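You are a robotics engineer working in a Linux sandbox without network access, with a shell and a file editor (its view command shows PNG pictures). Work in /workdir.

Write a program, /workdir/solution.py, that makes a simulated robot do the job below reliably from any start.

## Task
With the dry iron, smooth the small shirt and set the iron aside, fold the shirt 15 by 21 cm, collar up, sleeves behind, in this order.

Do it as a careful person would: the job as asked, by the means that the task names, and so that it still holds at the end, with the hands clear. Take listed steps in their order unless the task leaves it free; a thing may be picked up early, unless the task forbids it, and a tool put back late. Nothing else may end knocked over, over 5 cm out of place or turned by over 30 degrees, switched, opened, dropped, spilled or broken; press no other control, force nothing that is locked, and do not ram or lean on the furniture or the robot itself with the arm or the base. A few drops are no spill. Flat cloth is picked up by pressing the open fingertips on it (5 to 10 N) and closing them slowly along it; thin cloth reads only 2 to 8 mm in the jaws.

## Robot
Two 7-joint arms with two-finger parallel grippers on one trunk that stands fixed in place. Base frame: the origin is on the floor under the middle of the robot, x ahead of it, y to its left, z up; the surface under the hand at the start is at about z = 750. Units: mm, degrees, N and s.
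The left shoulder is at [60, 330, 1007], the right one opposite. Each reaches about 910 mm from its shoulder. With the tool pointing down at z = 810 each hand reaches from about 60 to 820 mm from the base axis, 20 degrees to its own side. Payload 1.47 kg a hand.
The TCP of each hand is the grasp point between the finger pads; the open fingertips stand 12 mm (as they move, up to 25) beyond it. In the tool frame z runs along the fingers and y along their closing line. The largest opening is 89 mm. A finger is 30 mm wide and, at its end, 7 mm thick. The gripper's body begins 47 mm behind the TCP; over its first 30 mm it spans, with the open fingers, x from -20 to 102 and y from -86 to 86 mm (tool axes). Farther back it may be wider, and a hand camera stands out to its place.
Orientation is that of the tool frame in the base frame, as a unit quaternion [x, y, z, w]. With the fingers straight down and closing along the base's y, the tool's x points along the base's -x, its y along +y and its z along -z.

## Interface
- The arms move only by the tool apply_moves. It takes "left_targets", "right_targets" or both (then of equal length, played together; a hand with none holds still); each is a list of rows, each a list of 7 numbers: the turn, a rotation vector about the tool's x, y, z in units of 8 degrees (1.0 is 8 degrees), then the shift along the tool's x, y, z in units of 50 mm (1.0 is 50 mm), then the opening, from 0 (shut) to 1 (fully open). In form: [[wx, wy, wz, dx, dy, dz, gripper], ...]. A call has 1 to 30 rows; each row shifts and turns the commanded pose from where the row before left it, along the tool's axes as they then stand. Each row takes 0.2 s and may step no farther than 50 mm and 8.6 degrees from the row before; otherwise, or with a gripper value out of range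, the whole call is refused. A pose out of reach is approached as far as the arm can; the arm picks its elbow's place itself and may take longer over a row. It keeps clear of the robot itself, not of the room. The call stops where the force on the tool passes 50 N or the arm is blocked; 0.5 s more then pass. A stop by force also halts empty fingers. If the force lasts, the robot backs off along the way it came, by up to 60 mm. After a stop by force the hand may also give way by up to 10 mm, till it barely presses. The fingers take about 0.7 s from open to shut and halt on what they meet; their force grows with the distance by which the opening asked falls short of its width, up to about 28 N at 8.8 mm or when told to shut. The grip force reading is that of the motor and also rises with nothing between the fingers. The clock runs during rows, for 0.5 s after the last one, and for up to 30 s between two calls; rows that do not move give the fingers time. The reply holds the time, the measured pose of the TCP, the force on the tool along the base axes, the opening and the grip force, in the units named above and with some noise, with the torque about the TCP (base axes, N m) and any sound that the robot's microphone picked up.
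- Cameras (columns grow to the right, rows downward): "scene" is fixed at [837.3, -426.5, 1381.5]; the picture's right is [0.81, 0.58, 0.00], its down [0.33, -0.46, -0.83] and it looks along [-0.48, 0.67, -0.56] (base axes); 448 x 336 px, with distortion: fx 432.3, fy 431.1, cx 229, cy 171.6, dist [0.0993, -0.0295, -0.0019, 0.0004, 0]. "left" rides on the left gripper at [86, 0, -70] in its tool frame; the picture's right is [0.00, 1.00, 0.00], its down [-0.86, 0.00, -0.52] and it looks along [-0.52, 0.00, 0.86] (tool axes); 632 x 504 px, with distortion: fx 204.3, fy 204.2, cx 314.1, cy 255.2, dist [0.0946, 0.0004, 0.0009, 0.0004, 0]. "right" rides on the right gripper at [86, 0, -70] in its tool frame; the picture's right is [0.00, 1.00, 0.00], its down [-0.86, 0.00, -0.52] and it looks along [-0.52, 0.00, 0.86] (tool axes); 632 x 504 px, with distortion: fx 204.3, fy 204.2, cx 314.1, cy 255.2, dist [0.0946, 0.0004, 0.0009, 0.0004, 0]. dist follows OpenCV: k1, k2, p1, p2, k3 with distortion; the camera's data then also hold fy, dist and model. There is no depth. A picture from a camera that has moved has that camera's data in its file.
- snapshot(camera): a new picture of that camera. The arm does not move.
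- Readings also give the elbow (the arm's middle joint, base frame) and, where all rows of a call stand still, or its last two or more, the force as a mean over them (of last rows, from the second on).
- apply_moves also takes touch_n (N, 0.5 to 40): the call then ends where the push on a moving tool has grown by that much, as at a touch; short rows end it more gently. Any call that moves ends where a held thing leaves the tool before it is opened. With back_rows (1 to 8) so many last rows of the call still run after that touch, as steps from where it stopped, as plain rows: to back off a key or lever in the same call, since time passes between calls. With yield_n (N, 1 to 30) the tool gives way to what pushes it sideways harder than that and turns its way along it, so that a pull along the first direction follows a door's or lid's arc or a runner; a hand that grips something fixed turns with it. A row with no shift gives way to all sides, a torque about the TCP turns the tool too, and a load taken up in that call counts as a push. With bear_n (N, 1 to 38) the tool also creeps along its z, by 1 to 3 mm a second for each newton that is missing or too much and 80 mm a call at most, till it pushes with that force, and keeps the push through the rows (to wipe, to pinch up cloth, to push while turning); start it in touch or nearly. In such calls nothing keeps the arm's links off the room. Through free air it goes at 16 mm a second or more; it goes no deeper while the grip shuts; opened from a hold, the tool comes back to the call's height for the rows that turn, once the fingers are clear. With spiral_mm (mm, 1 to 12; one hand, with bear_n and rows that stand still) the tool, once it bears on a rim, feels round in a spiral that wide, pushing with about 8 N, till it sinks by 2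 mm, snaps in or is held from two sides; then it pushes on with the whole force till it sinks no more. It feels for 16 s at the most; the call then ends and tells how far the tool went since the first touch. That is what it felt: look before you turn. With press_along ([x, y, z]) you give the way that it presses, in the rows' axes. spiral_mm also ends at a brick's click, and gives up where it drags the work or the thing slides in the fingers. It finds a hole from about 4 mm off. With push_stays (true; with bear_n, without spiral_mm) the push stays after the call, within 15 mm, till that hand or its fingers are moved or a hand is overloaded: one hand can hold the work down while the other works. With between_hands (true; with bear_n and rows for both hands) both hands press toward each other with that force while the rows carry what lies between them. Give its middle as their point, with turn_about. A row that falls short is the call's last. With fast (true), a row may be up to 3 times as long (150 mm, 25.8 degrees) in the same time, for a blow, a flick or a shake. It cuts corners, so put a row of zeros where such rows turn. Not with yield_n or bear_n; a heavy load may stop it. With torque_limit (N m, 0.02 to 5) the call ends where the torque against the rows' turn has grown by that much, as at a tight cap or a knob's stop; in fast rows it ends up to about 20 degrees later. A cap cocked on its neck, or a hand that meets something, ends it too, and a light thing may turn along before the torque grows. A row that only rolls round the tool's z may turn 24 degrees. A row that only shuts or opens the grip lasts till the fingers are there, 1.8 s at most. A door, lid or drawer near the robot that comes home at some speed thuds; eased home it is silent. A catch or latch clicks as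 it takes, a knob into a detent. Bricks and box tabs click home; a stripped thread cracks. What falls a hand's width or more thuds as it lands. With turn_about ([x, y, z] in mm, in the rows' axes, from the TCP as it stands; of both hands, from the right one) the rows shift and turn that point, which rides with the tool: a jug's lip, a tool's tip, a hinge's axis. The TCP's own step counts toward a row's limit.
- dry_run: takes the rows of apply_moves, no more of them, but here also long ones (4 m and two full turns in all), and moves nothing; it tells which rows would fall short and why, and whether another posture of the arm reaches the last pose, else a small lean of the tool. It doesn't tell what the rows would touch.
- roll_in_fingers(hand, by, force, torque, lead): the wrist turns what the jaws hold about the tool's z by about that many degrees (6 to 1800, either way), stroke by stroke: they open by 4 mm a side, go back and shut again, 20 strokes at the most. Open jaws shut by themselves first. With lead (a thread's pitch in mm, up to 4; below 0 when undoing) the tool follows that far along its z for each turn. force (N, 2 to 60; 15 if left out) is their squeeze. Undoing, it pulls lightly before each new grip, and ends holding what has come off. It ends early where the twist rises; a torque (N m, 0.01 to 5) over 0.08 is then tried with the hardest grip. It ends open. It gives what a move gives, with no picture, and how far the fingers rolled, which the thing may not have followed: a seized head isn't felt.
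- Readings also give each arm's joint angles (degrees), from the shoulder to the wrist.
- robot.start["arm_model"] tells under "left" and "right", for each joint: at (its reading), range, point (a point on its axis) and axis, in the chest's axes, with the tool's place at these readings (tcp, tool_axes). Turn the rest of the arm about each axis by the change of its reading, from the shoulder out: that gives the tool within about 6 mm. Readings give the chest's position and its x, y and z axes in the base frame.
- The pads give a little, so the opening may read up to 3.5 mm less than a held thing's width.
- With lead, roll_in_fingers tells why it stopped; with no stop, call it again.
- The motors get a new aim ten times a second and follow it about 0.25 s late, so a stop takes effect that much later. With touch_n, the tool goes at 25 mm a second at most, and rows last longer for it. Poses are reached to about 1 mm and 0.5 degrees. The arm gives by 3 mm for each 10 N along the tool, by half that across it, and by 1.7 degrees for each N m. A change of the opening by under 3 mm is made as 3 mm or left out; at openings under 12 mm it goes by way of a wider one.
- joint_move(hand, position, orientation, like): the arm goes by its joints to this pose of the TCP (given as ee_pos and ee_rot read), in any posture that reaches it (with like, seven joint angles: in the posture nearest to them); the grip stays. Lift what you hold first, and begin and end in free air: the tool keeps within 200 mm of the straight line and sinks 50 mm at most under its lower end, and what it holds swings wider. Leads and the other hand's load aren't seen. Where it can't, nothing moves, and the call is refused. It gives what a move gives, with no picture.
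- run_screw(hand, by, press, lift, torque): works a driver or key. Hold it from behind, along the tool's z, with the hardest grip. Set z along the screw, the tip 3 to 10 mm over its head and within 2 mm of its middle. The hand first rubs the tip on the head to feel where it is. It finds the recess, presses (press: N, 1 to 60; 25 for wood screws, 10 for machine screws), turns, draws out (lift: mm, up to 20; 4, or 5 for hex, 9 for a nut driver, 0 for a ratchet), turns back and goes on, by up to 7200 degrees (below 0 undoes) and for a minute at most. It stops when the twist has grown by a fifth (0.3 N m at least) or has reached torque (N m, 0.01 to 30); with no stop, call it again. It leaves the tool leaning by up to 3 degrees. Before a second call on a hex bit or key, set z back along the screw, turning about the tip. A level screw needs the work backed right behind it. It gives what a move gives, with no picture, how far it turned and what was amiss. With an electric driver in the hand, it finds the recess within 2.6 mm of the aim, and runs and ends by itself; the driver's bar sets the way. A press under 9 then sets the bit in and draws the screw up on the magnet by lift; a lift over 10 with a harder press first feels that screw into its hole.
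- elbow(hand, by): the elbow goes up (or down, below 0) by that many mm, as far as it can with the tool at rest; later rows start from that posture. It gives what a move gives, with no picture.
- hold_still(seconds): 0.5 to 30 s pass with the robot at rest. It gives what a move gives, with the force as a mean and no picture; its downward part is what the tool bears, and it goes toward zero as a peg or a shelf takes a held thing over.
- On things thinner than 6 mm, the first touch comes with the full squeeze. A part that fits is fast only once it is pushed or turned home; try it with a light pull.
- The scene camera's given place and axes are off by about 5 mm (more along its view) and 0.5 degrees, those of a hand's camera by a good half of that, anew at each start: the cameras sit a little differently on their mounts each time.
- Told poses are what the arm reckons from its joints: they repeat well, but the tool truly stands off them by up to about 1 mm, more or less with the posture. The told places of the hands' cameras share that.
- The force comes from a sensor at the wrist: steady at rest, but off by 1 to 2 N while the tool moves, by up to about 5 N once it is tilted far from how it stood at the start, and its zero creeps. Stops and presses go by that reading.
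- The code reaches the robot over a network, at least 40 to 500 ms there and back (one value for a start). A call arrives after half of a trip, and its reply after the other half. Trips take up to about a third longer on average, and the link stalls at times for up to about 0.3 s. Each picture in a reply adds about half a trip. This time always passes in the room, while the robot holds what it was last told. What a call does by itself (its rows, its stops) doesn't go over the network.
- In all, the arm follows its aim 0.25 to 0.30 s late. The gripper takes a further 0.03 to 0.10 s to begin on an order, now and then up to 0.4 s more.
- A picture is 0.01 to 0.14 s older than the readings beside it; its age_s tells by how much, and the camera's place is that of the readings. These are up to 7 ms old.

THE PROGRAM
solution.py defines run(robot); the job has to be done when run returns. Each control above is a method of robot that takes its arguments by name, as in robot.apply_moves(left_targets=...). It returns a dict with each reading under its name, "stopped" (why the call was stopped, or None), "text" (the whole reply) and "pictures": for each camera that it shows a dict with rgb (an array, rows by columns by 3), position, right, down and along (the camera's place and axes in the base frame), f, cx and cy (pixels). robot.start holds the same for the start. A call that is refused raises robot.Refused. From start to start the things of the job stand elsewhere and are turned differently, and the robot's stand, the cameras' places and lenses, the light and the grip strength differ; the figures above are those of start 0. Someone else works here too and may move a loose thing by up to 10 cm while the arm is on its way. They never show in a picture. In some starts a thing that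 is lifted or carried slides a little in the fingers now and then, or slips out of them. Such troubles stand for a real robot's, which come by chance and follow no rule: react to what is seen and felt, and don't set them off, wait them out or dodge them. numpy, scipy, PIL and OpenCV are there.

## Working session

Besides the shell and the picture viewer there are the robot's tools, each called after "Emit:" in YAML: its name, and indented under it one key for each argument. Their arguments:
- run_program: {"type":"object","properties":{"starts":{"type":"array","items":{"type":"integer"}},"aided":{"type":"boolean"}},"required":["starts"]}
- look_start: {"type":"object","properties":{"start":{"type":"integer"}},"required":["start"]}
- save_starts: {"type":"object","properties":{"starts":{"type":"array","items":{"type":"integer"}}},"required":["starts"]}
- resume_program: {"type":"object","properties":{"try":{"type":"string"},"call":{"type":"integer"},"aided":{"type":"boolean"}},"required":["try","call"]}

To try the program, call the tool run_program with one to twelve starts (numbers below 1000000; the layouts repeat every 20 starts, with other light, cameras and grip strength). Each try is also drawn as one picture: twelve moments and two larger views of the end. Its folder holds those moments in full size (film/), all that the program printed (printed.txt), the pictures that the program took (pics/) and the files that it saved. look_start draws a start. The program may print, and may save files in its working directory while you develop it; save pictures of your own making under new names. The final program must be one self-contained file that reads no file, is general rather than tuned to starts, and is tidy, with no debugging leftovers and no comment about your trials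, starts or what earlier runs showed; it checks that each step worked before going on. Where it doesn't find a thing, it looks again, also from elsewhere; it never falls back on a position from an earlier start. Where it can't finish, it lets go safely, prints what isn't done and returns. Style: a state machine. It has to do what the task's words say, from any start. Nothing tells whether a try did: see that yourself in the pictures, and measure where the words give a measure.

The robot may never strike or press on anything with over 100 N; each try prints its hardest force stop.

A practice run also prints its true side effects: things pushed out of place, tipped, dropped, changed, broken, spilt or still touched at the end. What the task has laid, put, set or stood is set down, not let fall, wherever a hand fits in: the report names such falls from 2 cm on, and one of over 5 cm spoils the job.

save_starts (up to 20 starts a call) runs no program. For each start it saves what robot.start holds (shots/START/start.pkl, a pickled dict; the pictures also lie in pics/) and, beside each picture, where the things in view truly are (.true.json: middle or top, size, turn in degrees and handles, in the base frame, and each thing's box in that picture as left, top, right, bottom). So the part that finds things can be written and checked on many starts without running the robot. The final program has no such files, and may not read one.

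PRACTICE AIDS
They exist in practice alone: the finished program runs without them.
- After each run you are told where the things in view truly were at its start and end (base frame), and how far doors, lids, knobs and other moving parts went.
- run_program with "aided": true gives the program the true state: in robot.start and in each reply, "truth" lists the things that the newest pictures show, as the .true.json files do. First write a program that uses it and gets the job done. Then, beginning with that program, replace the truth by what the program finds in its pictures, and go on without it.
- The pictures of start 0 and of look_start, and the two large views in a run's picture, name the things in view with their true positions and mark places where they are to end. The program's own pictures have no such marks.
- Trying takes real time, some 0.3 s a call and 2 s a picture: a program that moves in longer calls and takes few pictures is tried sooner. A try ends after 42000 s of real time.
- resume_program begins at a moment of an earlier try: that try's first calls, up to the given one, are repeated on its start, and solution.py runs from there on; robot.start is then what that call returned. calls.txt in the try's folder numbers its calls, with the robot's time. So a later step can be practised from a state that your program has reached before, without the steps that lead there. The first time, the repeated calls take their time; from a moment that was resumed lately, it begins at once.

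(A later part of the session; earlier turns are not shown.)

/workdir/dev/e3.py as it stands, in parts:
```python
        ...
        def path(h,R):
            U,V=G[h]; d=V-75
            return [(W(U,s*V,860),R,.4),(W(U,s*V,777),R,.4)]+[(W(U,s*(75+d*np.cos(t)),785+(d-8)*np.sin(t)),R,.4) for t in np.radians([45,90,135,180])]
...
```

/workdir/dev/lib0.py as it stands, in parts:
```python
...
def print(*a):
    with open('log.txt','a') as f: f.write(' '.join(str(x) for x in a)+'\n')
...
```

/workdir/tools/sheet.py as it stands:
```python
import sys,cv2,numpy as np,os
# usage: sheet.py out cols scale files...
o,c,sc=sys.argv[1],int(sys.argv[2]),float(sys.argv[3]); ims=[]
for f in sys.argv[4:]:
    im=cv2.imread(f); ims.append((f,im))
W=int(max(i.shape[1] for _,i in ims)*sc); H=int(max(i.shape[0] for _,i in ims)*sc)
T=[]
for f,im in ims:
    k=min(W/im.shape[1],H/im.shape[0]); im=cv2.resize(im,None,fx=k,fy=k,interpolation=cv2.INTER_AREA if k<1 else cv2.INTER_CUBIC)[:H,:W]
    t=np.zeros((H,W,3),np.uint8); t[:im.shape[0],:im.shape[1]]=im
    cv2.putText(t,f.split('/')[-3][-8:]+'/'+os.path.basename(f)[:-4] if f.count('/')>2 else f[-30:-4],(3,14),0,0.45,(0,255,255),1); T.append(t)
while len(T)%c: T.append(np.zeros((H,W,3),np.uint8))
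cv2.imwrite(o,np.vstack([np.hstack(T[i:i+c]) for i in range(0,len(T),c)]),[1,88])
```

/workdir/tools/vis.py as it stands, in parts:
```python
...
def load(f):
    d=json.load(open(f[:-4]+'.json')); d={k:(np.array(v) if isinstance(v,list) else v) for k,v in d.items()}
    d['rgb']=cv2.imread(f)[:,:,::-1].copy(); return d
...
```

View /workdir/runs/007_start1/film.png

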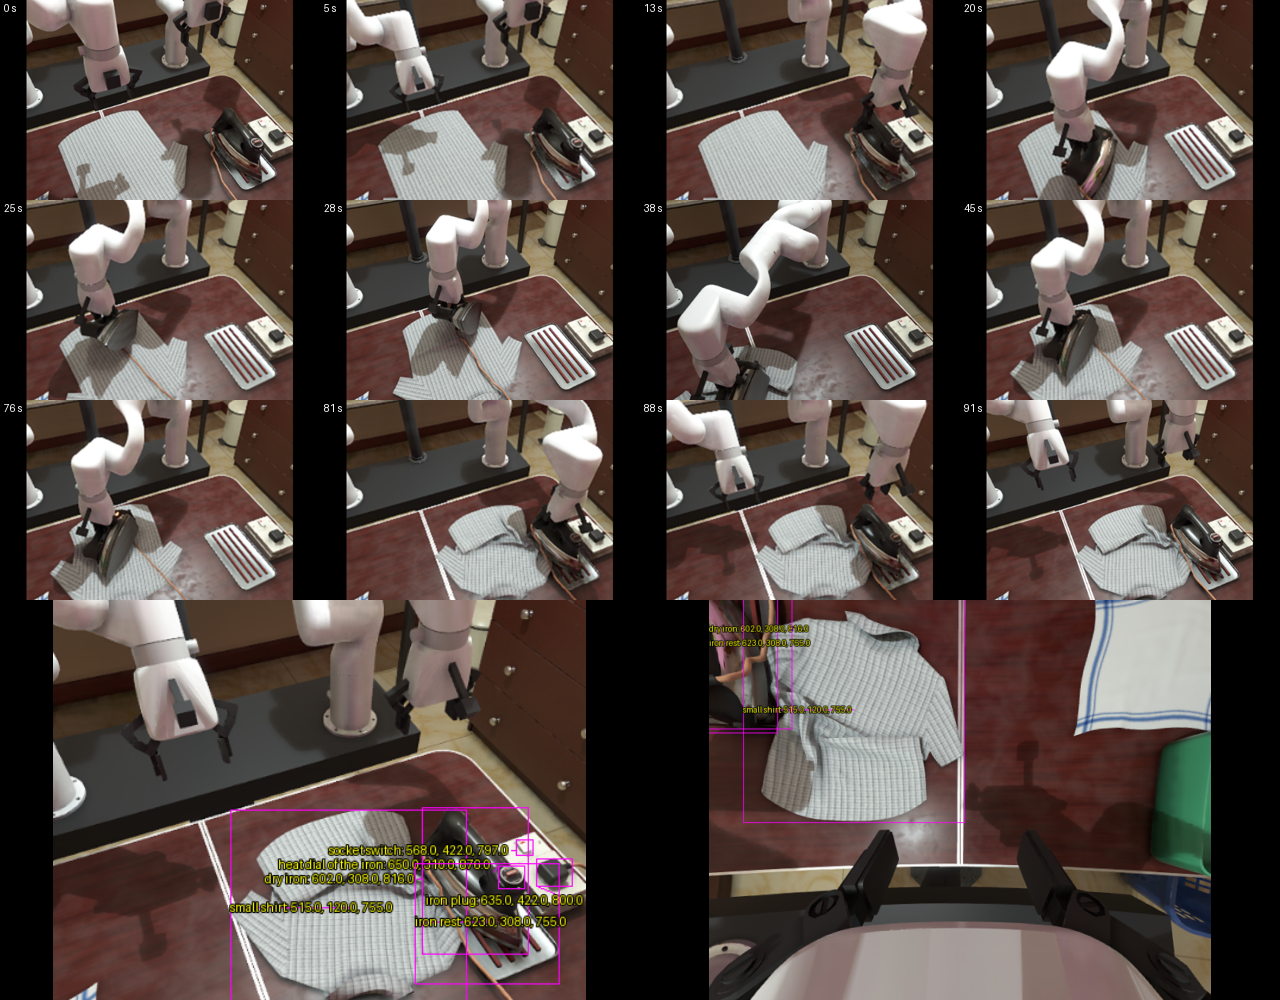

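```bash
cd /workdir && for s in 19 39 59 79 99 119; do echo $s; ls runs/007_start$s/pics/*.png | xargs -n1 basename | tr '\n' ' '; echo; grep -E "after|frame|SHORT|Trace" runs/007_start$s/log.txt | cut -c1-170; done; for s in 7 27 47; do cut -c1-170 runs/007_start$s/log.txt | tail -32 | grep -v '^  File\|~~\|^    [a-z][a-z(]'; done
```

```text
19
000_left.png 000_right.png 000_scene.png 009_right.png 012_scene.png 013_right.png 018_right.png 025_left.png 027_scene.png 028_left.png 033_right.png 037_right.png 040_right.png 043_scene.png 045_scene.png 049_right.png 050_scene.png 
after side 1 [[0, -153, 1], [1, 39, 15], [328, 131, 2], [347, -126, 3], [378, 7, 6]] top 776.0
 frame [497. -17.] 5 [[0, -154, 1], [3, 38, 15], [332, 126, 2], [347, -132, 3], [380, 1, 6]] top 776.0
SHORT ['left hand out of reach, approached as far as the arm can: row 6 (row 6: the arm would meet the other arm; short by 29.0 mm and 0.0 degrees)']
SHORT ['left hand out of reach, approached as far as the arm can: row 5 (row 5: the arm would meet the other arm; short by 12.0 mm and 0.0 degrees)']
after side -1 [[1, -40, 15], [4, 38, 15], [331, 124, 4], [327, -129, 3], [377, -4, 6]] top 776.0
after half [[5, -33, 15], [11, 35, 16], [84, 63, 48], [54, -95, 19], [5, -2, 13]] top 798.0
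39
000_left.png 000_right.png 000_scene.png 009_right.png 012_scene.png 013_right.png 018_right.png 024_left.png 027_scene.png 028_left.png 033_right.png 037_right.png 041_right.png 043_scene.png 045_scene.png 049_right.png 050_scene.png 
SHORT ['left hand out of reach, approached as far as the arm can: row 12 (row 12: the arm is stretched; short by 23.0 mm and 3.0 degrees)']
SHORT ['left hand out of reach, approached as far as the arm can: row 1 (row 1: the arm is stretched; short by 18.0 mm and 3.0 degrees)']
after side 1 [[-1, -156, 1], [-3, 47, 13], [321, 131, 2], [344, -125, 2], [373, 8, 6]] top 777.0
 frame [493. -19.] 6 [[1, -154, 1], [4, 50, 13], [331, 125, 2], [347, -132, 2], [379, 0, 6]] top 777.0
SHORT ['left hand out of reach, approached as far as the arm can: row 7 (row 7: the arm would meet the other arm; short by 14.0 mm and 0.0 degrees)']
after side -1 [[-2, -25, 8], [4, 83, 13], [336, 141, 1], [321, -115, 5], [371, 11, 6]] top 777.0
after half [[5, -34, 8], [12, 75, 13], [73, 60, 38], [49, -72, 31], [1, 3, 20]] top 789.0
59
000_left.png 000_right.png 000_scene.png 009_right.png 012_scene.png 013_right.png 019_right.png 025_left.png 028_scene.png 029_left.png 034_right.png 038_right.png 041_right.png 044_scene.png 046_scene.png 050_right.png 051_scene.png 
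after side 1 [[1, -172, 1], [2, -20, 16], [340, -1, 15], [347, -142, 2], [374, -9, 6]] top 778.0
 frame [497. -35.] 6 [[1, -153, 1], [6, -2, 16], [344, 9, 15], [348, -132, 2], [378, 0, 6]] top 778.0
SHORT ['left hand out of reach, approached as far as the arm can: row 5 (row 5: the arm would meet the other arm; short by 25.0 mm and 0.0 degrees)']
SHORT ['left hand out of reach, approached as far as the arm can: row 4 (row 4: the arm would meet the other arm; short by 10.0 mm and 0.0 degrees)']
after side -1 [[4, 16, 18], [6, 24, 16], [343, 32, 12], [340, 1, 16], [375, 19, 6]] top 781.0
after half [[5, -5, 14], [8, 8, 13], [8, 9, 16], [12, -24, 26], [76, 31, 63]] top 826.0
79
000_left.png 000_right.png 000_scene.png 010_right.png 012_scene.png 013_right.png 018_right.png 025_left.png 027_scene.png 028_left.png 033_right.png 037_right.png 041_right.png 043_scene.png 045_scene.png 049_right.png 050_scene.png 
SHORT ['left hand out of reach, approached as far as the arm can: row 3 (row 3: the arm is stretched; short by 12.0 mm and 0.0 degrees)']
after side 1 [[3, -156, 1], [11, 39, 11], [336, -8, 16], [347, -124, 1], [377, 8, 6]] top 780.0
 frame [497. -18.] 6 [[1, -154, 1], [15, 41, 11], [339, -15, 16], [346, -131, 1], [379, -1, 6]] top 780.0
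after side -1 [[2, -39, 18], [19, 69, 12], [329, -27, 12], [322, 0, 17], [369, -18, 6]] top 788.0
after half [[20, -20, 4], [31, 85, 12], [15, -7, 15], [7, 21, 9], [-20, -3, 10]] top 796.0
99
000_left.png 000_right.png 000_scene.png 008_left.png 010_scene.png 011_left.png 013_scene.png 018_left.png 020_scene.png 021_left.png 025_right.png 030_right.png 032_scene.png 033_right.png 035_scene.png 040_right.png 042_scene.png 043_right.png 046_right.png 050_right.png 054_right.png 056_scene.png 058_scene.png 062_right.png 063_scene.png 
after side 1 [[-1, -176, 1], [22, 10, 15], [346, 96, 2], [343, -164, 2], [380, -34, 6]] top 777.0
 frame [503. -48.] 3 [[2, -153, 1], [19, 33, 15], [340, 129, 2], [346, -132, 2], [379, 0, 6]] top 777.0
after side -1 [[11, -41, 10], [21, 53, 15], [337, 150, 1], [343, -108, 3], [380, 22, 6]] top 777.0
after half [[12, -65, 10], [21, 34, 6], [88, 18, 43], [81, -31, 38], [5, -1, 11]] top 793.0
119
000_left.png 000_right.png 000_scene.png 009_right.png 012_scene.png 013_right.png 018_right.png 025_left.png 027_scene.png 028_left.png 033_right.png 037_right.png 041_right.png 043_scene.png 045_scene.png 049_right.png 050_scene.png 
after side 1 [[5, -174, 1], [-7, 28, 11], [304, 142, 3], [347, -112, 2], [365, 22, 6]] top 777.0
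 frame [486. -23.] 11 [[0, -154, 1], [11, 48, 11], [333, 126, 3], [347, -131, 2], [380, 0, 6]] top 777.0
SHORT ['left hand out of reach, approached as far as the arm can: row 4 (row 4: the arm would meet the other arm; short by 15.0 mm and 0.0 degrees)']
SHORT ['left hand out of reach, approached as far as the arm can: row 5 (row 5: the arm would meet the other arm; short by 12.0 mm and 0.0 degrees)']
after side -1 [[-7, -46, 18], [9, 59, 10], [334, 124, 1], [323, -132, 3], [372, -5, 6]] top 777.0
after half [[1, -43, 12], [21, 65, 10], [94, 6, 23], [66, -68, 33], [3, 1, 13]] top 797.0
   [[5, -128, 1], [0, 150, 1], [347, 129, 2], [345, -130, 1], [378, -2, 6]] top 778.0
[drag] t=36.9 real=1026 
    r [314.5, -48.1, 782.3] F [-0.1, 0.5, 0.6] gap 0.0 23.0 q [-55, -18, 106, 146, 33, 33, 114]
    l [375.6, 161.1, 781.8] F [0.2, -0.5, 0.0] gap 3.7 27.9 q [-17, 2, 45, 152, -2, 27, 120]
   [[5, -238, 1], [-51, 35, 2], [294, 84, 2], [343, -174, 3], [352, -38, 6]] top 777.0
[arc] t=40.8 real=1317 
    r [517.4, -51.1, 782.9] F [0.1, 0.0, 0.1] gap 0.0 22.7 q [-117, -52, 131, 88, 44, 81, 93]
    l [460.5, 159.4, 783.3] F [-0.3, -0.9, 2.0] gap 3.3 28.2 q [-15, 30, 38, 116, -12, 60, 120]
   [[6, -163, 9], [-52, 36, 1], [294, 82, 3], [333, -176, 4], [350, -41, 6]] top 777.0
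after side -1 [[-1, -30, 10], [-48, 170, 1], [297, 207, 1], [332, -51, 3], [351, 83, 6]] top 777.0
 frame [539.  32.] -81 [[13, -51, 10], [1, 154, 1], [348, 132, 1], [338, -129, 3], [379, 0, 6]] top 777.0
SHORT ['right hand out of reach, approached as far as the arm can: row 13 (row 13: the arm is stretched; short by 14.0 mm and 3.0 degrees)']
SHORT ['right hand out of reach, approached as far as the arm can: row 1 (row 1: the arm is stretched; short by 30.0 mm and 4.0 degrees)']
SHORT ['right hand out of reach, approached as far as the arm can: row 1 (row 1: the arm is stretched; short by 15.0 mm and 1.0 degrees)']
[low] t=56.3 real=1464 
    r [696.0, 2.6, 887.7] F [0.1, 0.9, 0.0] gap 29.6 0.0 q [-144, -71, 139, 22, 36, 90, 96]
    l [635.8, 207.9, 855.8] F [0.2, -0.1, 0.3] gap 30.0 0.0 q [-13, 33, 31, 96, -19, 57, 120]
Traceback (most recent call last):
RuntimeError: long row

   [[51, -141, 11], [11, 143, 1], [352, 131, 3], [293, -121, 1], [357, -4, 6]] top 778.0
[drag] t=32.9 real=663 
    r [306.1, 103.3, 780.5] F [-0.1, -0.2, 0.0] gap 0.0 23.0 q [-65, -39, 122, 119, 46, 48, 145]
    l [448.0, 269.6, 780.1] F [0.2, 0.0, 0.1] gap 0.4 27.5 q [-56, 15, 62, 144, -27, 32, 93]
   [[60, -246, 7], [-44, 29, 3], [288, 126, 3], [339, -128, 2], [350, 6, 6]] top 777.0
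[arc] t=36.3 real=816 
    r [487.5, 14.1, 784.3] F [-0.4, -0.3, 0.1] gap 0.0 23.2 q [-94, -45, 125, 107, 46, 53, 126]
    l [524.6, 233.1, 782.3] F [0.3, 0.2, 0.3] gap 0.4 27.2 q [-38, 29, 51, 125, -34, 41, 100]
   [[51, -171, 15], [-44, 29, 2], [288, 127, 3], [340, -129, 2], [350, 6, 6]] top 777.0
after side -1 [[52, -73, 16], [-44, 139, 2], [288, 236, 3], [340, -19, 2], [350, 116, 6]] top 777.0
 frame [542.  65.] -97 [[27, -81, 16], [5, 150, 2], [351, 134, 3], [317, -124, 2], [371, 1, 6]] top 777.0
SHORT ['right hand out of reach, approached as far as the arm can: row 14 (row 14: the arm is stretched; short by 30.0 mm and 7.0 degrees)']
SHORT ['right hand out of reach, approached as far as the arm can: row 1 (row 1: the arm is stretched; short by 20.0 mm and 2.0 degrees)']
SHORT ['right hand out of reach, approached as far as the arm can: row 3 (row 3: joint 3 at its end (1 is at the shoulder); short by 29.0 mm and 2.0 degrees)']
[low] t=50.1 real=951 
    r [711.0, -16.4, 835.3] F [-0.4, -0.5, -0.4] gap 26.0 0.0 q [-148, -77, 143, 20, 34, 87, 114]
    l [693.3, 201.1, 801.8] F [0.0, 0.2, 0.0] gap 26.0 0.0 q [-14, 52, 38, 78, -34, 61, 112]
Traceback (most recent call last):
RuntimeError: long row

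   [[5, -119, 1], [-2, 151, 1], [346, 130, 2], [344, -132, 1], [377, -1, 6]] top 777.0
[drag] t=35.8 real=925 
    r [316.3, -46.2, 781.6] F [0.6, 0.2, -0.2] gap 0.0 14.9 q [-57, -18, 108, 146, 34, 33, 114]
    l [378.3, 162.8, 781.3] F [0.5, -0.1, -0.1] gap 3.7 27.1 q [-18, 2, 45, 152, -3, 27, 119]
   [[8, -233, 1], [-44, 39, 2], [300, 88, 3], [349, -170, 1], [358, -35, 6]] top 777.0
[arc] t=40.0 real=1215 
    r [520.4, -49.0, 780.7] F [-0.2, 0.6, -1.2] gap 0.0 14.5 q [-131, -63, 136, 65, 46, 102, 96]
    l [464.5, 162.3, 779.8] F [-0.1, -0.3, 0.3] gap 3.1 26.8 q [-12, 42, 35, 99, -10, 79, 117]
   [[7, -163, 9], [-45, 42, 2], [299, 87, 3], [341, -172, 3], [356, -37, 6]] top 776.0
after side -1 [[6, -36, 12], [-43, 170, 2], [302, 211, 2], [340, -48, 1], [356, 86, 6]] top 777.0
 frame [542.  27.] -81 [[12, -58, 12], [1, 153, 2], [348, 132, 2], [339, -129, 1], [379, 0, 6]] top 777.0
SHORT ['right hand out of reach, approached as far as the arm can: row 13 (row 13: the arm is stretched; short by 15.0 mm and 3.0 degrees)']
SHORT ['right hand out of reach, approached as far as the arm can: row 1 (row 1: the arm is stretched; short by 31.0 mm and 4.0 degrees)']
SHORT ['right hand out of reach, approached as far as the arm can: row 1 (row 1: the arm is stretched; short by 16.0 mm and 1.0 degrees)']
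[low] t=53.8 real=1340 
    r [698.1, -0.6, 889.0] F [0.4, 0.1, -0.2] gap 35.6 0.0 q [-144, -71, 141, 22, 34, 90, 95]
    l [638.8, 203.0, 855.8] F [0.2, 0.0, 0.1] gap 36.3 0.1 q [-15, 35, 34, 94, -22, 58, 122]
Traceback (most recent call last):
RuntimeError: long row
```

```bash
cd /workdir && P=runs/007_start; python tools/sheet.py out/s.jpg 4 0.72 ${P}19/pics/{009_right,012_scene,018_right,049_right}.png ${P}59/pics/{009_right,013_right,019_right,034_right}.png ${P}59/pics/{038_right,044_scene,046_scene,050_right}.png ${P}79/pics/{010_right,018_right,033_right,049_right}.png
```

```text
(no output)
```

View /workdir/out/s.jpg

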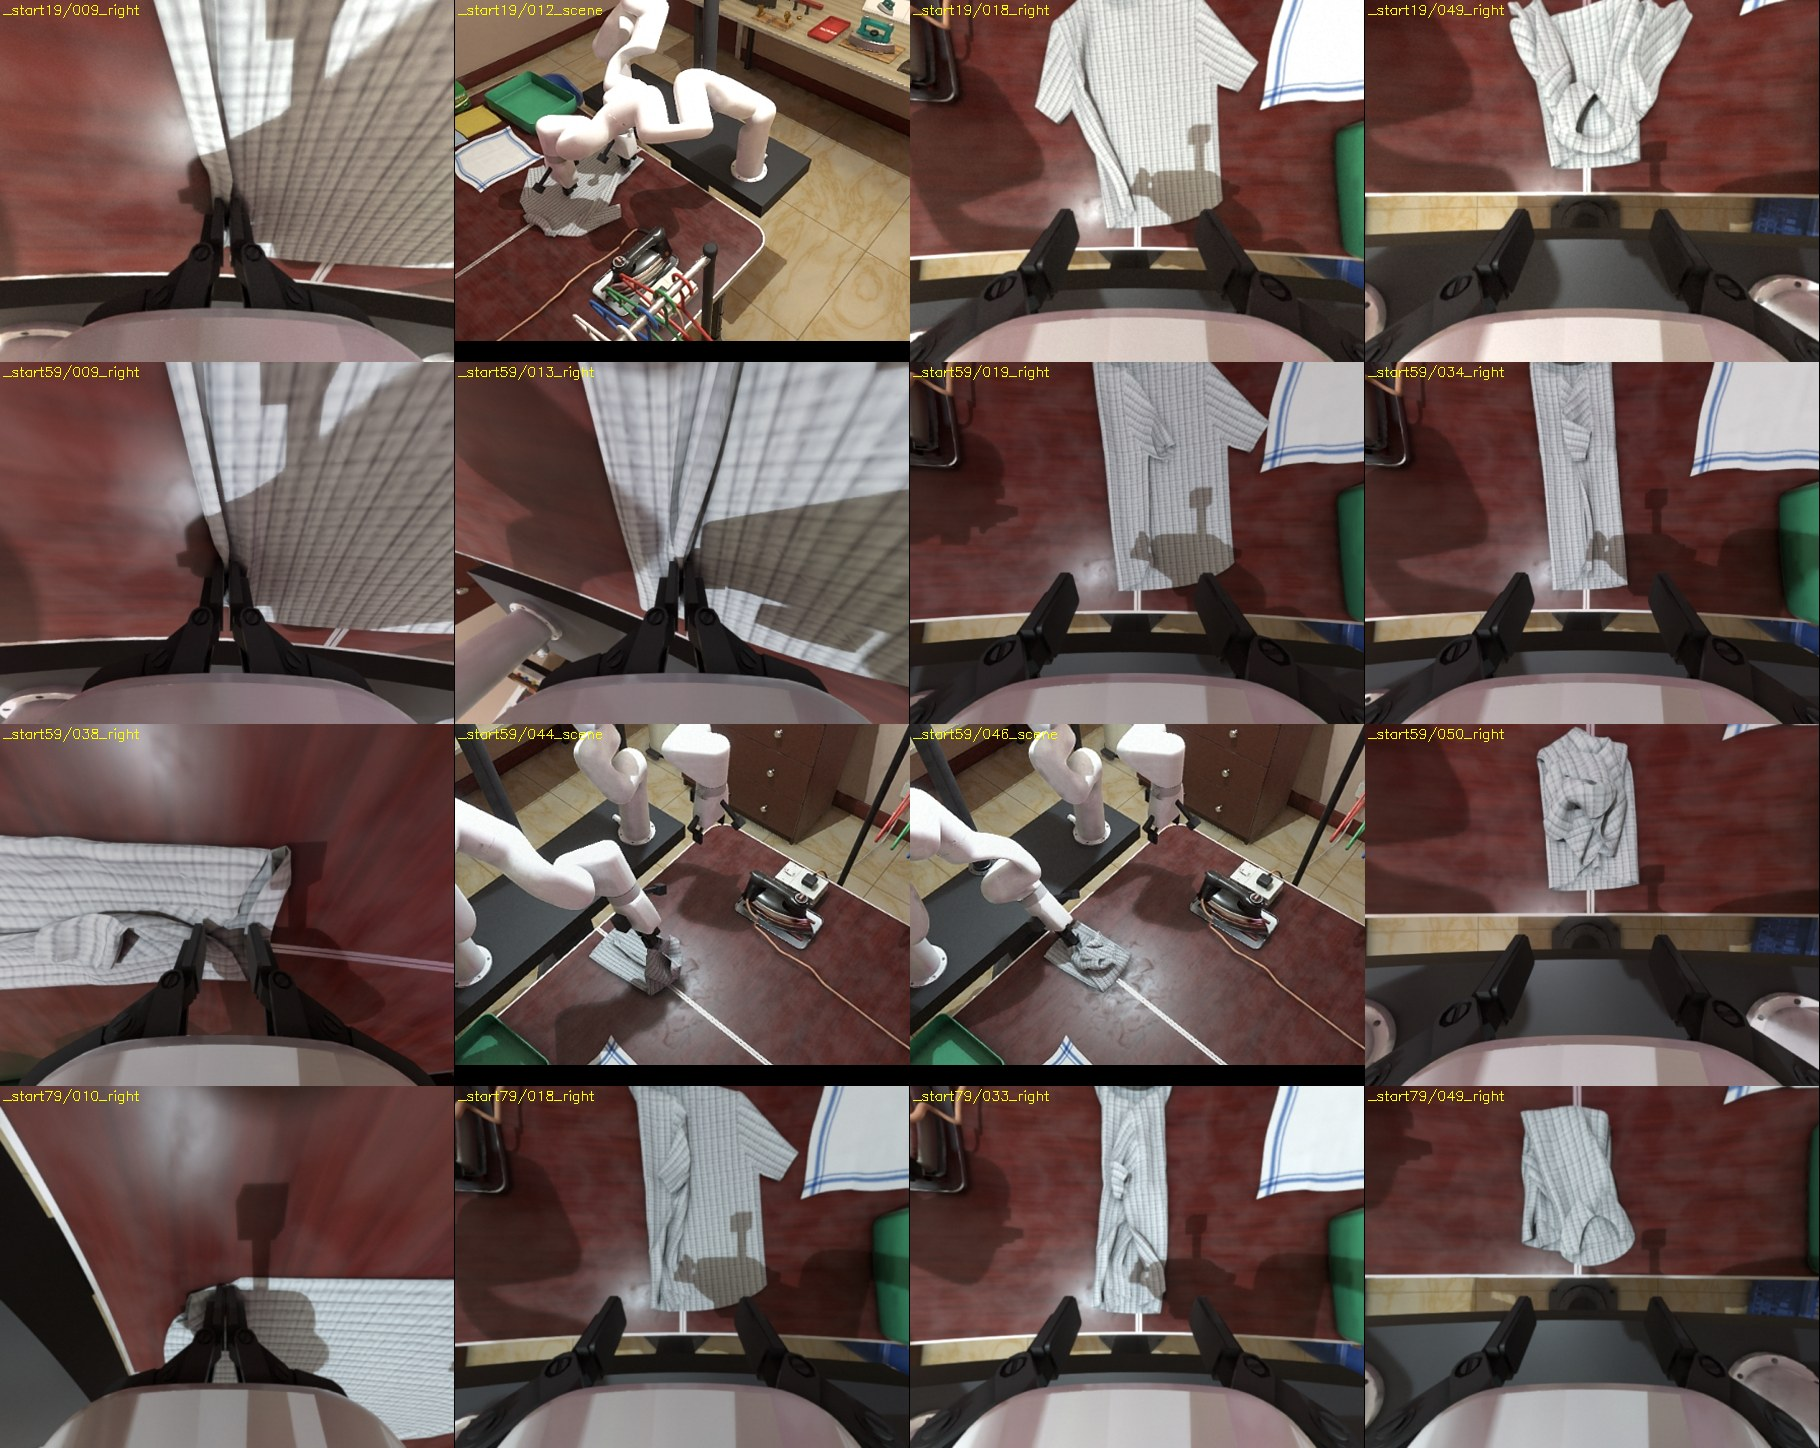

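```bash
cd /workdir && P=runs/007_start; for s in 7 27 47; do head -12 ${P}$s/log.txt | cut -c1-160; done; grep -A2 "pinch\|\[arc" ${P}59/log.txt | cut -c1-150; ls ${P}7/pics/*.png ${P}27/pics/*.png | xargs -n1 basename | tr '\n' ' '; python tools/sheet.py out/s.jpg 4 0.66 $(for s in 7 27 47; do ls ${P}$s/pics/*.png | grep -v /000 | sed -n '1p;2p;3p;7p'; done)
```

```text
[7] [[0, -153, 1], [0, 154, 1], [347, 131, 3], [348, -132, 3], [380, 0, 6]] top 777.0
{'op': 30, 'free': 8, 'lean': 20, 'sweep': 25, 'hop': 44, 'hU': 345, 'hlean': 40, 'r': 120, 'g': 0.5, 'bear': 4}
[touch] t=16.0 real=197 stopped in row 4 (right hand): the force on the tool changed by as muc
    l [685.4, 65.6, 776.6] F [0.2, -0.2, 0.6] gap 44.4 0.4 q [2, 61, 37, 65, -36, 65, -5]
    r [518.5, -106.2, 776.0] F [0.1, 0.1, 1.1] gap 44.8 0.0 q [-19, 35, 47, 117, -37, 44, 96]
[turned] t=20.5 real=475 
    l [519.2, 91.2, 776.0] F [0.6, -0.3, 3.1] gap 44.8 0.3 q [3, 28, 26, 117, -20, 39, 85]
    r [684.4, -80.5, 775.7] F [-0.3, -0.4, 4.4] gap 44.8 0.2 q [-6, 65, 49, 66, -47, 68, -2]
after turn [[321, -206, 1], [14, -193, 1], [52, 150, 1], [313, 138, 2], [184, 177, 6]] top 777.0
 frame [601.   6.] -91 [[2, -154, 1], [2, 153, 1], [346, 131, 1], [346, -131, 2], [378, 0, 6]] top 777.0
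[low] t=32.0 real=616 
    r [410.5, -49.1, 777.6] F [-0.1, -0.1, 4.4] gap 30.3 0.5 q [-83, -30, 122, 131, 40, 40, 101]
[27] [[0, -153, 1], [0, 153, 1], [347, 131, 3], [347, -132, 3], [380, 0, 6]] top 777.0
{'op': 26, 'free': 8, 'lean': 0, 'sweep': 8, 'hop': 50, 'hU': 340, 'hlean': 25, 'r': 0, 'g': 1, 'bear': 5, 'yaw': 10}
[touch] t=13.2 real=96 stopped in row 5 (right hand): the force on the tool changed by as muc
    r [602.3, -18.8, 764.8] F [-0.2, -0.1, 1.3] gap 88.8 0.1 q [1, 52, 39, 86, -36, 55, 84]
[turned] t=17.5 real=352 
    r [602.7, 5.7, 764.2] F [-0.2, -0.2, 5.2] gap 89.2 0.8 q [-1, 59, 48, 81, -47, 61, 2]
after turn [[265, -228, 1], [-21, -123, 1], [154, 167, 1], [345, -5, 1], [274, 108, 6]] top 778.0
 frame [590.  31.] -116 [[57, -154, 1], [15, 148, 1], [354, 129, 1], [291, -119, 1], [358, -5, 6]] top 778.0
[low] t=28.5 real=483 
    r [390.9, 61.3, 775.6] F [-0.3, -0.4, 0.0] gap 25.6 0.0 q [-79, -41, 124, 116, 46, 49, 135]
    l [537.3, 226.3, 777.9] F [0.2, 0.1, 0.5] gap 25.6 0.0 q [-36, 32, 49, 122, -37, 42, 102]
[pinch] t=30.6 real=565 
[47] [[0, -153, 1], [0, 154, 1], [347, 131, 3], [348, -132, 3], [380, 0, 6]] top 777.0
{'op': 36, 'free': 4, 'lean': 35, 'sweep': 15, 'hop': 40, 'hU': 350, 'hlean': 40, 'r': 150, 'g': 0.15, 'bear': 2.5}
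[touch] t=15.1 real=153 stopped in row 4 (right hand): the force on the tool changed by as muc
    l [706.4, 89.7, 778.0] F [0.2, -0.3, 0.5] gap 13.6 0.0 q [1, 64, 37, 59, -36, 67, -9]
    r [497.3, -127.3, 777.8] F [-0.1, 0.1, 1.6] gap 13.3 0.0 q [-24, 31, 50, 124, -37, 41, 95]
[turned] t=19.4 real=417 
    l [497.2, 112.1, 777.4] F [0.8, -0.2, 3.4] gap 13.6 0.0 q [-1, 24, 28, 124, -19, 36, 84]
    r [705.0, -102.7, 777.5] F [-0.2, 0.1, 2.7] gap 13.3 0.1 q [-6, 67, 49, 61, -48, 70, -5]
after turn [[319, -205, 1], [12, -193, 1], [52, 151, 1], [314, 136, 2], [184, 176, 6]] top 777.0
 frame [601.   7.] -91 [[4, -153, 1], [1, 154, 1], [347, 131, 1], [345, -132, 2], [378, 0, 6]] top 777.0
[low] t=31.3 real=537 
    r [409.7, -47.8, 778.2] F [0.5, 0.1, 0.0] gap 36.0 0.1 q [-83, -29, 123, 131, 40, 40, 101]
[pinch] t=18.4 real=239 
    r [340.0, 98.6, 776.6] F [0.2, 1.3, 7.1] gap 3.9 9.3 q [-69, -44, 121, 115, 50, 51, 20]
    l [545.3, 170.5, 776.7] F [0.0, 0.7, 6.5] gap 3.3 9.1 q [-25, 34, 45, 118, -35, 42, 47]
--
[arc] t=22.1 real=452 
    r [347.3, -16.1, 780.9] F [0.8, -0.3, 0.4] gap 3.9 8.9 q [-72, -20, 117, 142, 71, 34, -18]
    l [560.4, -55.7, 780.6] F [-0.7, 0.0, 0.9] gap 3.3 8.8 q [26, 64, 34, 55, -42, 87, 62]
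--
[pinch] t=43.5 real=947 
    l [357.4, -179.9, 776.4] F [0.7, -0.8, 6.7] gap 4.8 6.8 q [6, 84, 86, 93, -84, 86, 105]
    r [575.5, -217.6, 776.7] F [0.0, -1.3, 6.8] gap 2.7 12.8 q [-119, -42, 126, 113, 46, 49, -23]
--
[arc] t=48.6 real=1232 
    l [346.3, -67.5, 781.5] F [0.5, 0.2, 0.1] gap 4.5 6.6 q [5, 24, 43, 138, -20, 9, 68]
    r [548.7, 13.4, 781.0] F [-0.5, -0.4, 1.2] gap 2.7 12.9 q [-112, -54, 140, 80, 17, 67, 24]
--
[pinch] t=66.0 real=1579 
    r [641.3, 0.2, 779.7] F [0.4, -0.1, 5.6] gap 1.5 27.7 q [-130, -56, 148, 70, 30, 61, -81]
[top] t=69.3 real=1776 
--
[arc] t=72.1 real=1960 
    r [327.5, -32.1, 791.6] F [-0.2, -0.4, 0.1] gap 1.5 27.6 q [-75, -6, 130, 151, -93, 26, 49]
after half [[5, -5, 14], [8, 8, 13], [8, 9, 16], [12, -24, 26], [76, 31, 63]] top 826.0
000_left.png 000_right.png 000_scene.png 009_scene.png 012_right.png 018_right.png 021_scene.png 023_scene.png 024_right.png 028_right.png 000_left.png 000_right.png 000_scene.png 011_scene.png 014_right.png 021_right.png 023_scene.png 025_scene.png 026_right.png 030_right.png 
```

View /workdir/out/s.jpg

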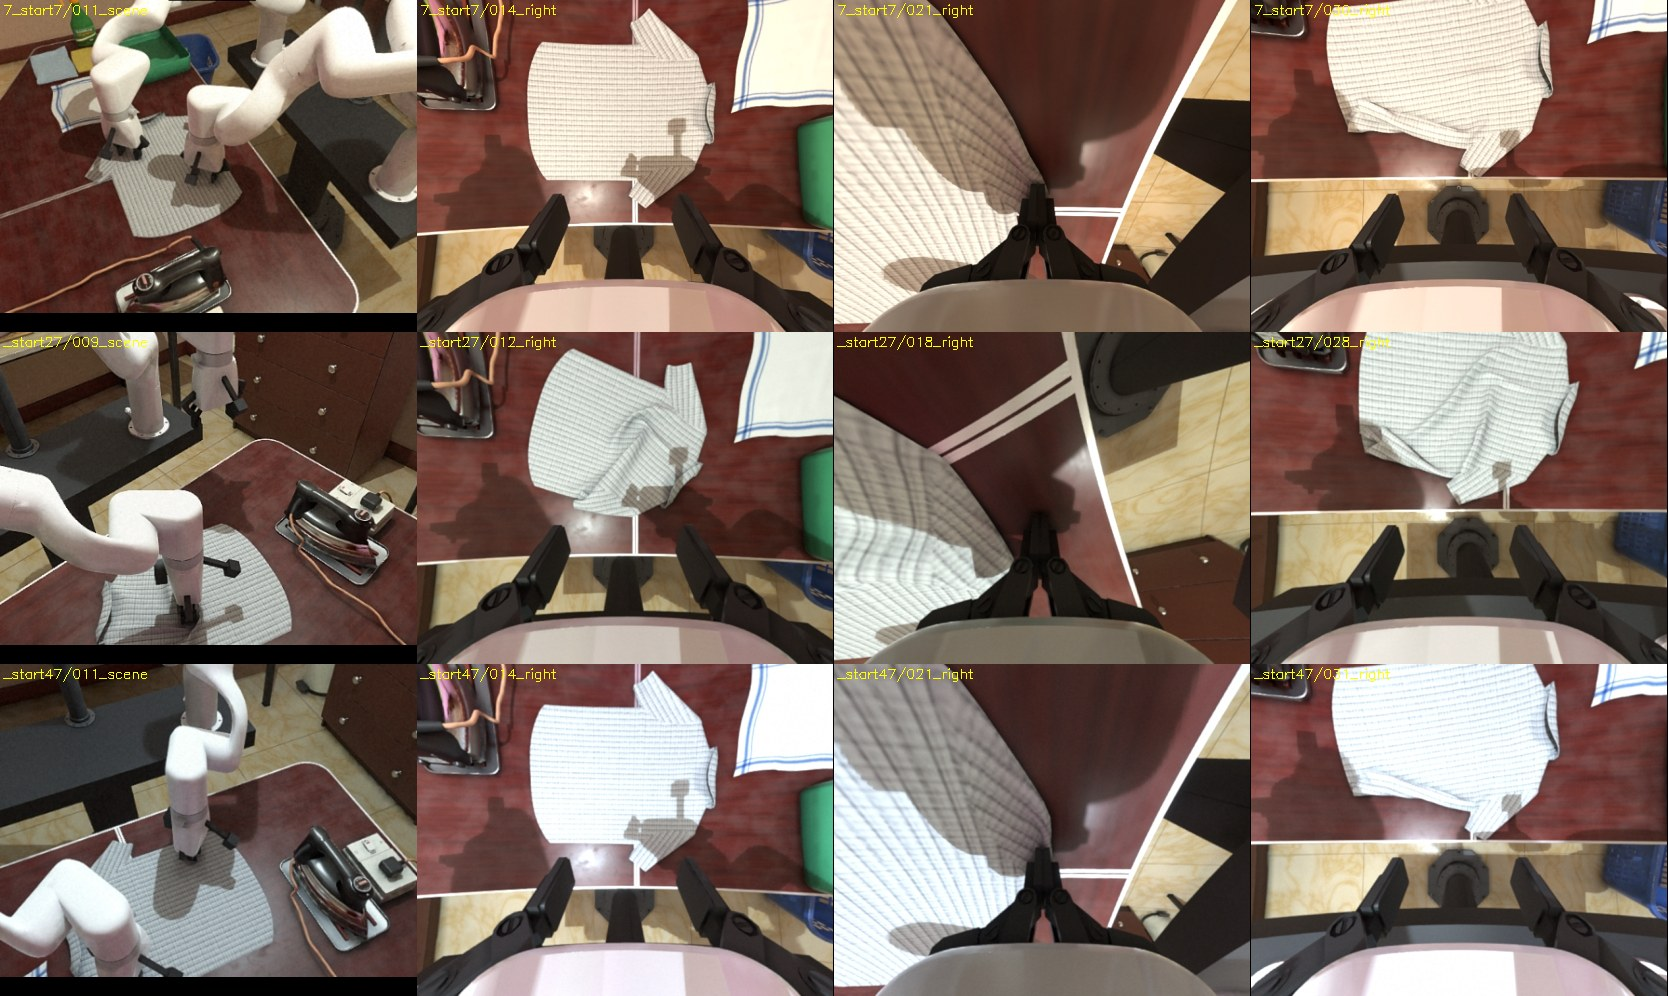

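```bash
cd /workdir
python - <<'EOF'
import pickle,glob,json
d=pickle.load(open('shots/0/start.pkl','rb'))
for h in('left','right'): print(h,d['arm_model'][h]['range'])
for f in sorted(glob.glob('shots/*/pics/*.true.json')):
    for t in json.load(open(f))['things']:
        if 'cord' in t['name']: print(f,t)
EOF
python tools/sheet.py out/s.jpg 3 1 shots/{7,2,9}/pics/000_left.png
```

```text
left [[-175.0, 175.0], [-116.0, 118.0], [-175.0, 175.0], [-3.0, 181.0], [-175.0, 175.0], [-95.0, 178.0], [-175.0, 175.0]]
right [[-175.0, 175.0], [-116.0, 118.0], [-175.0, 175.0], [-3.0, 181.0], [-175.0, 175.0], [-95.0, 178.0], [-175.0, 175.0]]
```

View /workdir/out/s.jpg

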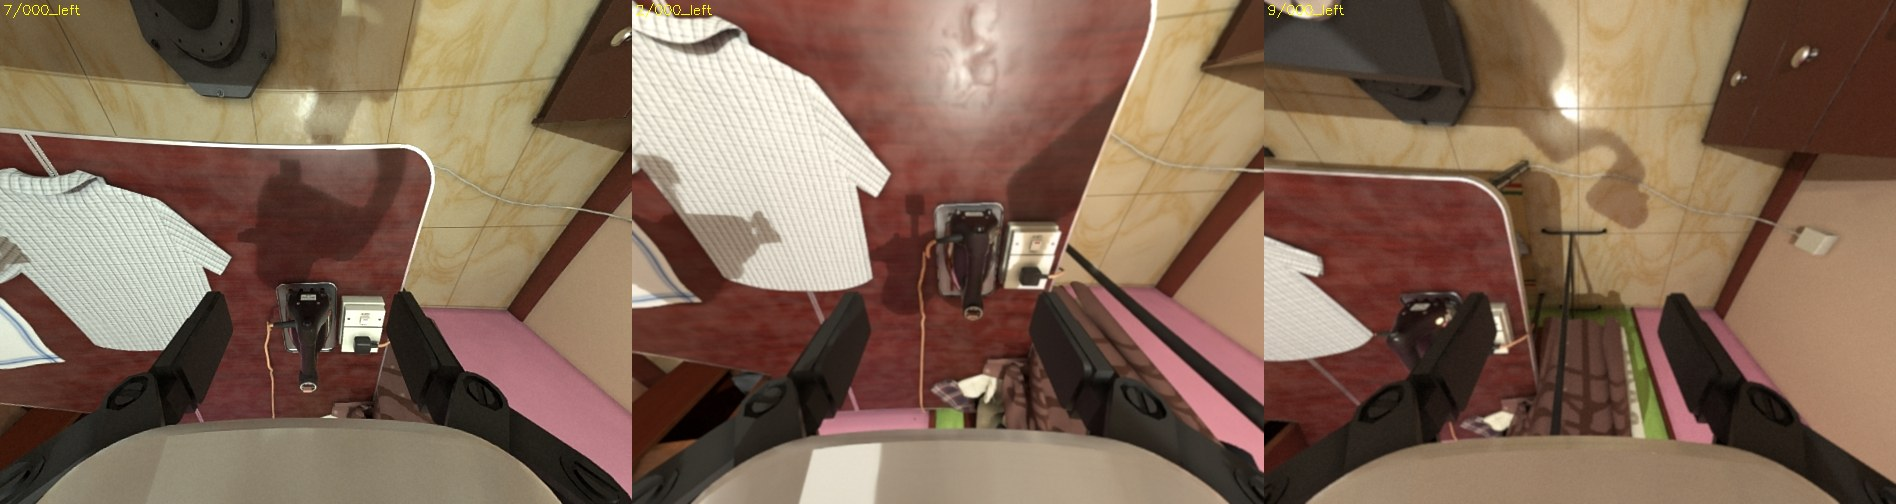

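```bash
cd /workdir && cat >> tools/vis.py <<'EOF'
def ray(c,uv):
    K=np.array([[c['f'],0,c['cx']],[0,c['fy'],c['cy']],[0,0,1]])
    n=cv2.undistortPoints(np.array(uv,float).reshape(-1,1,2),K,np.array(c['dist'],float)).reshape(-1,2)
    return n[:,:1]*c['right']+n[:,1:]*c['down']+c['along']
def unproject(c,uv,z):
    d=ray(c,uv); return c['position']+d*((z-c['position'][2])/d[:,2:])
EOF
python - <<'EOF'
import sys; sys.path.insert(0,'tools')
from vis import *
c=load('shots/2/pics/000_left.png'); print(unproject(c,[[289,408],[290,350],[310,390],[400,360],[420,280]],751).round(), 'shirt 448,-120')
ims=[]
for f,box in (('runs/007_start59/pics/046_scene.png',(250,120,448,300)),('runs/007_start27/pics/009_scene.png',(230,120,448,336)),('runs/007_start47/pics/014_right.png',(0,0,200,200)),('runs/007_start1/pics/043_right.png',(0,0,200,200)),('runs/007_start7/pics/011_scene.png',(80,200,280,336)),('runs/007_start19/pics/012_scene.png',(100,190,280,336))):
    im=cv2.imread(f)[box[1]:box[3],box[0]:box[2]]; k=min(600/im.shape[1],500/im.shape[0]); im=cv2.resize(im,None,fx=k,fy=k,interpolation=cv2.INTER_CUBIC)
    t=np.zeros((500,600,3),np.uint8); t[:im.shape[0],:im.shape[1]]=im[:500,:600]; ims.append(np.clip(255*(t/255)**0.7,0,255).astype(np.uint8))
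cv2.imwrite('out/z.jpg',np.vstack([np.hstack(ims[:3]),np.hstack(ims[3:])]))
EOF
```

```text
[[1234.  111.  751.]
 [ 902.  131.  751.]
 [1117.  190.  751.]
 [ 943.  469.  751.]
 [ 635.  454.  751.]] shirt 448,-120
```

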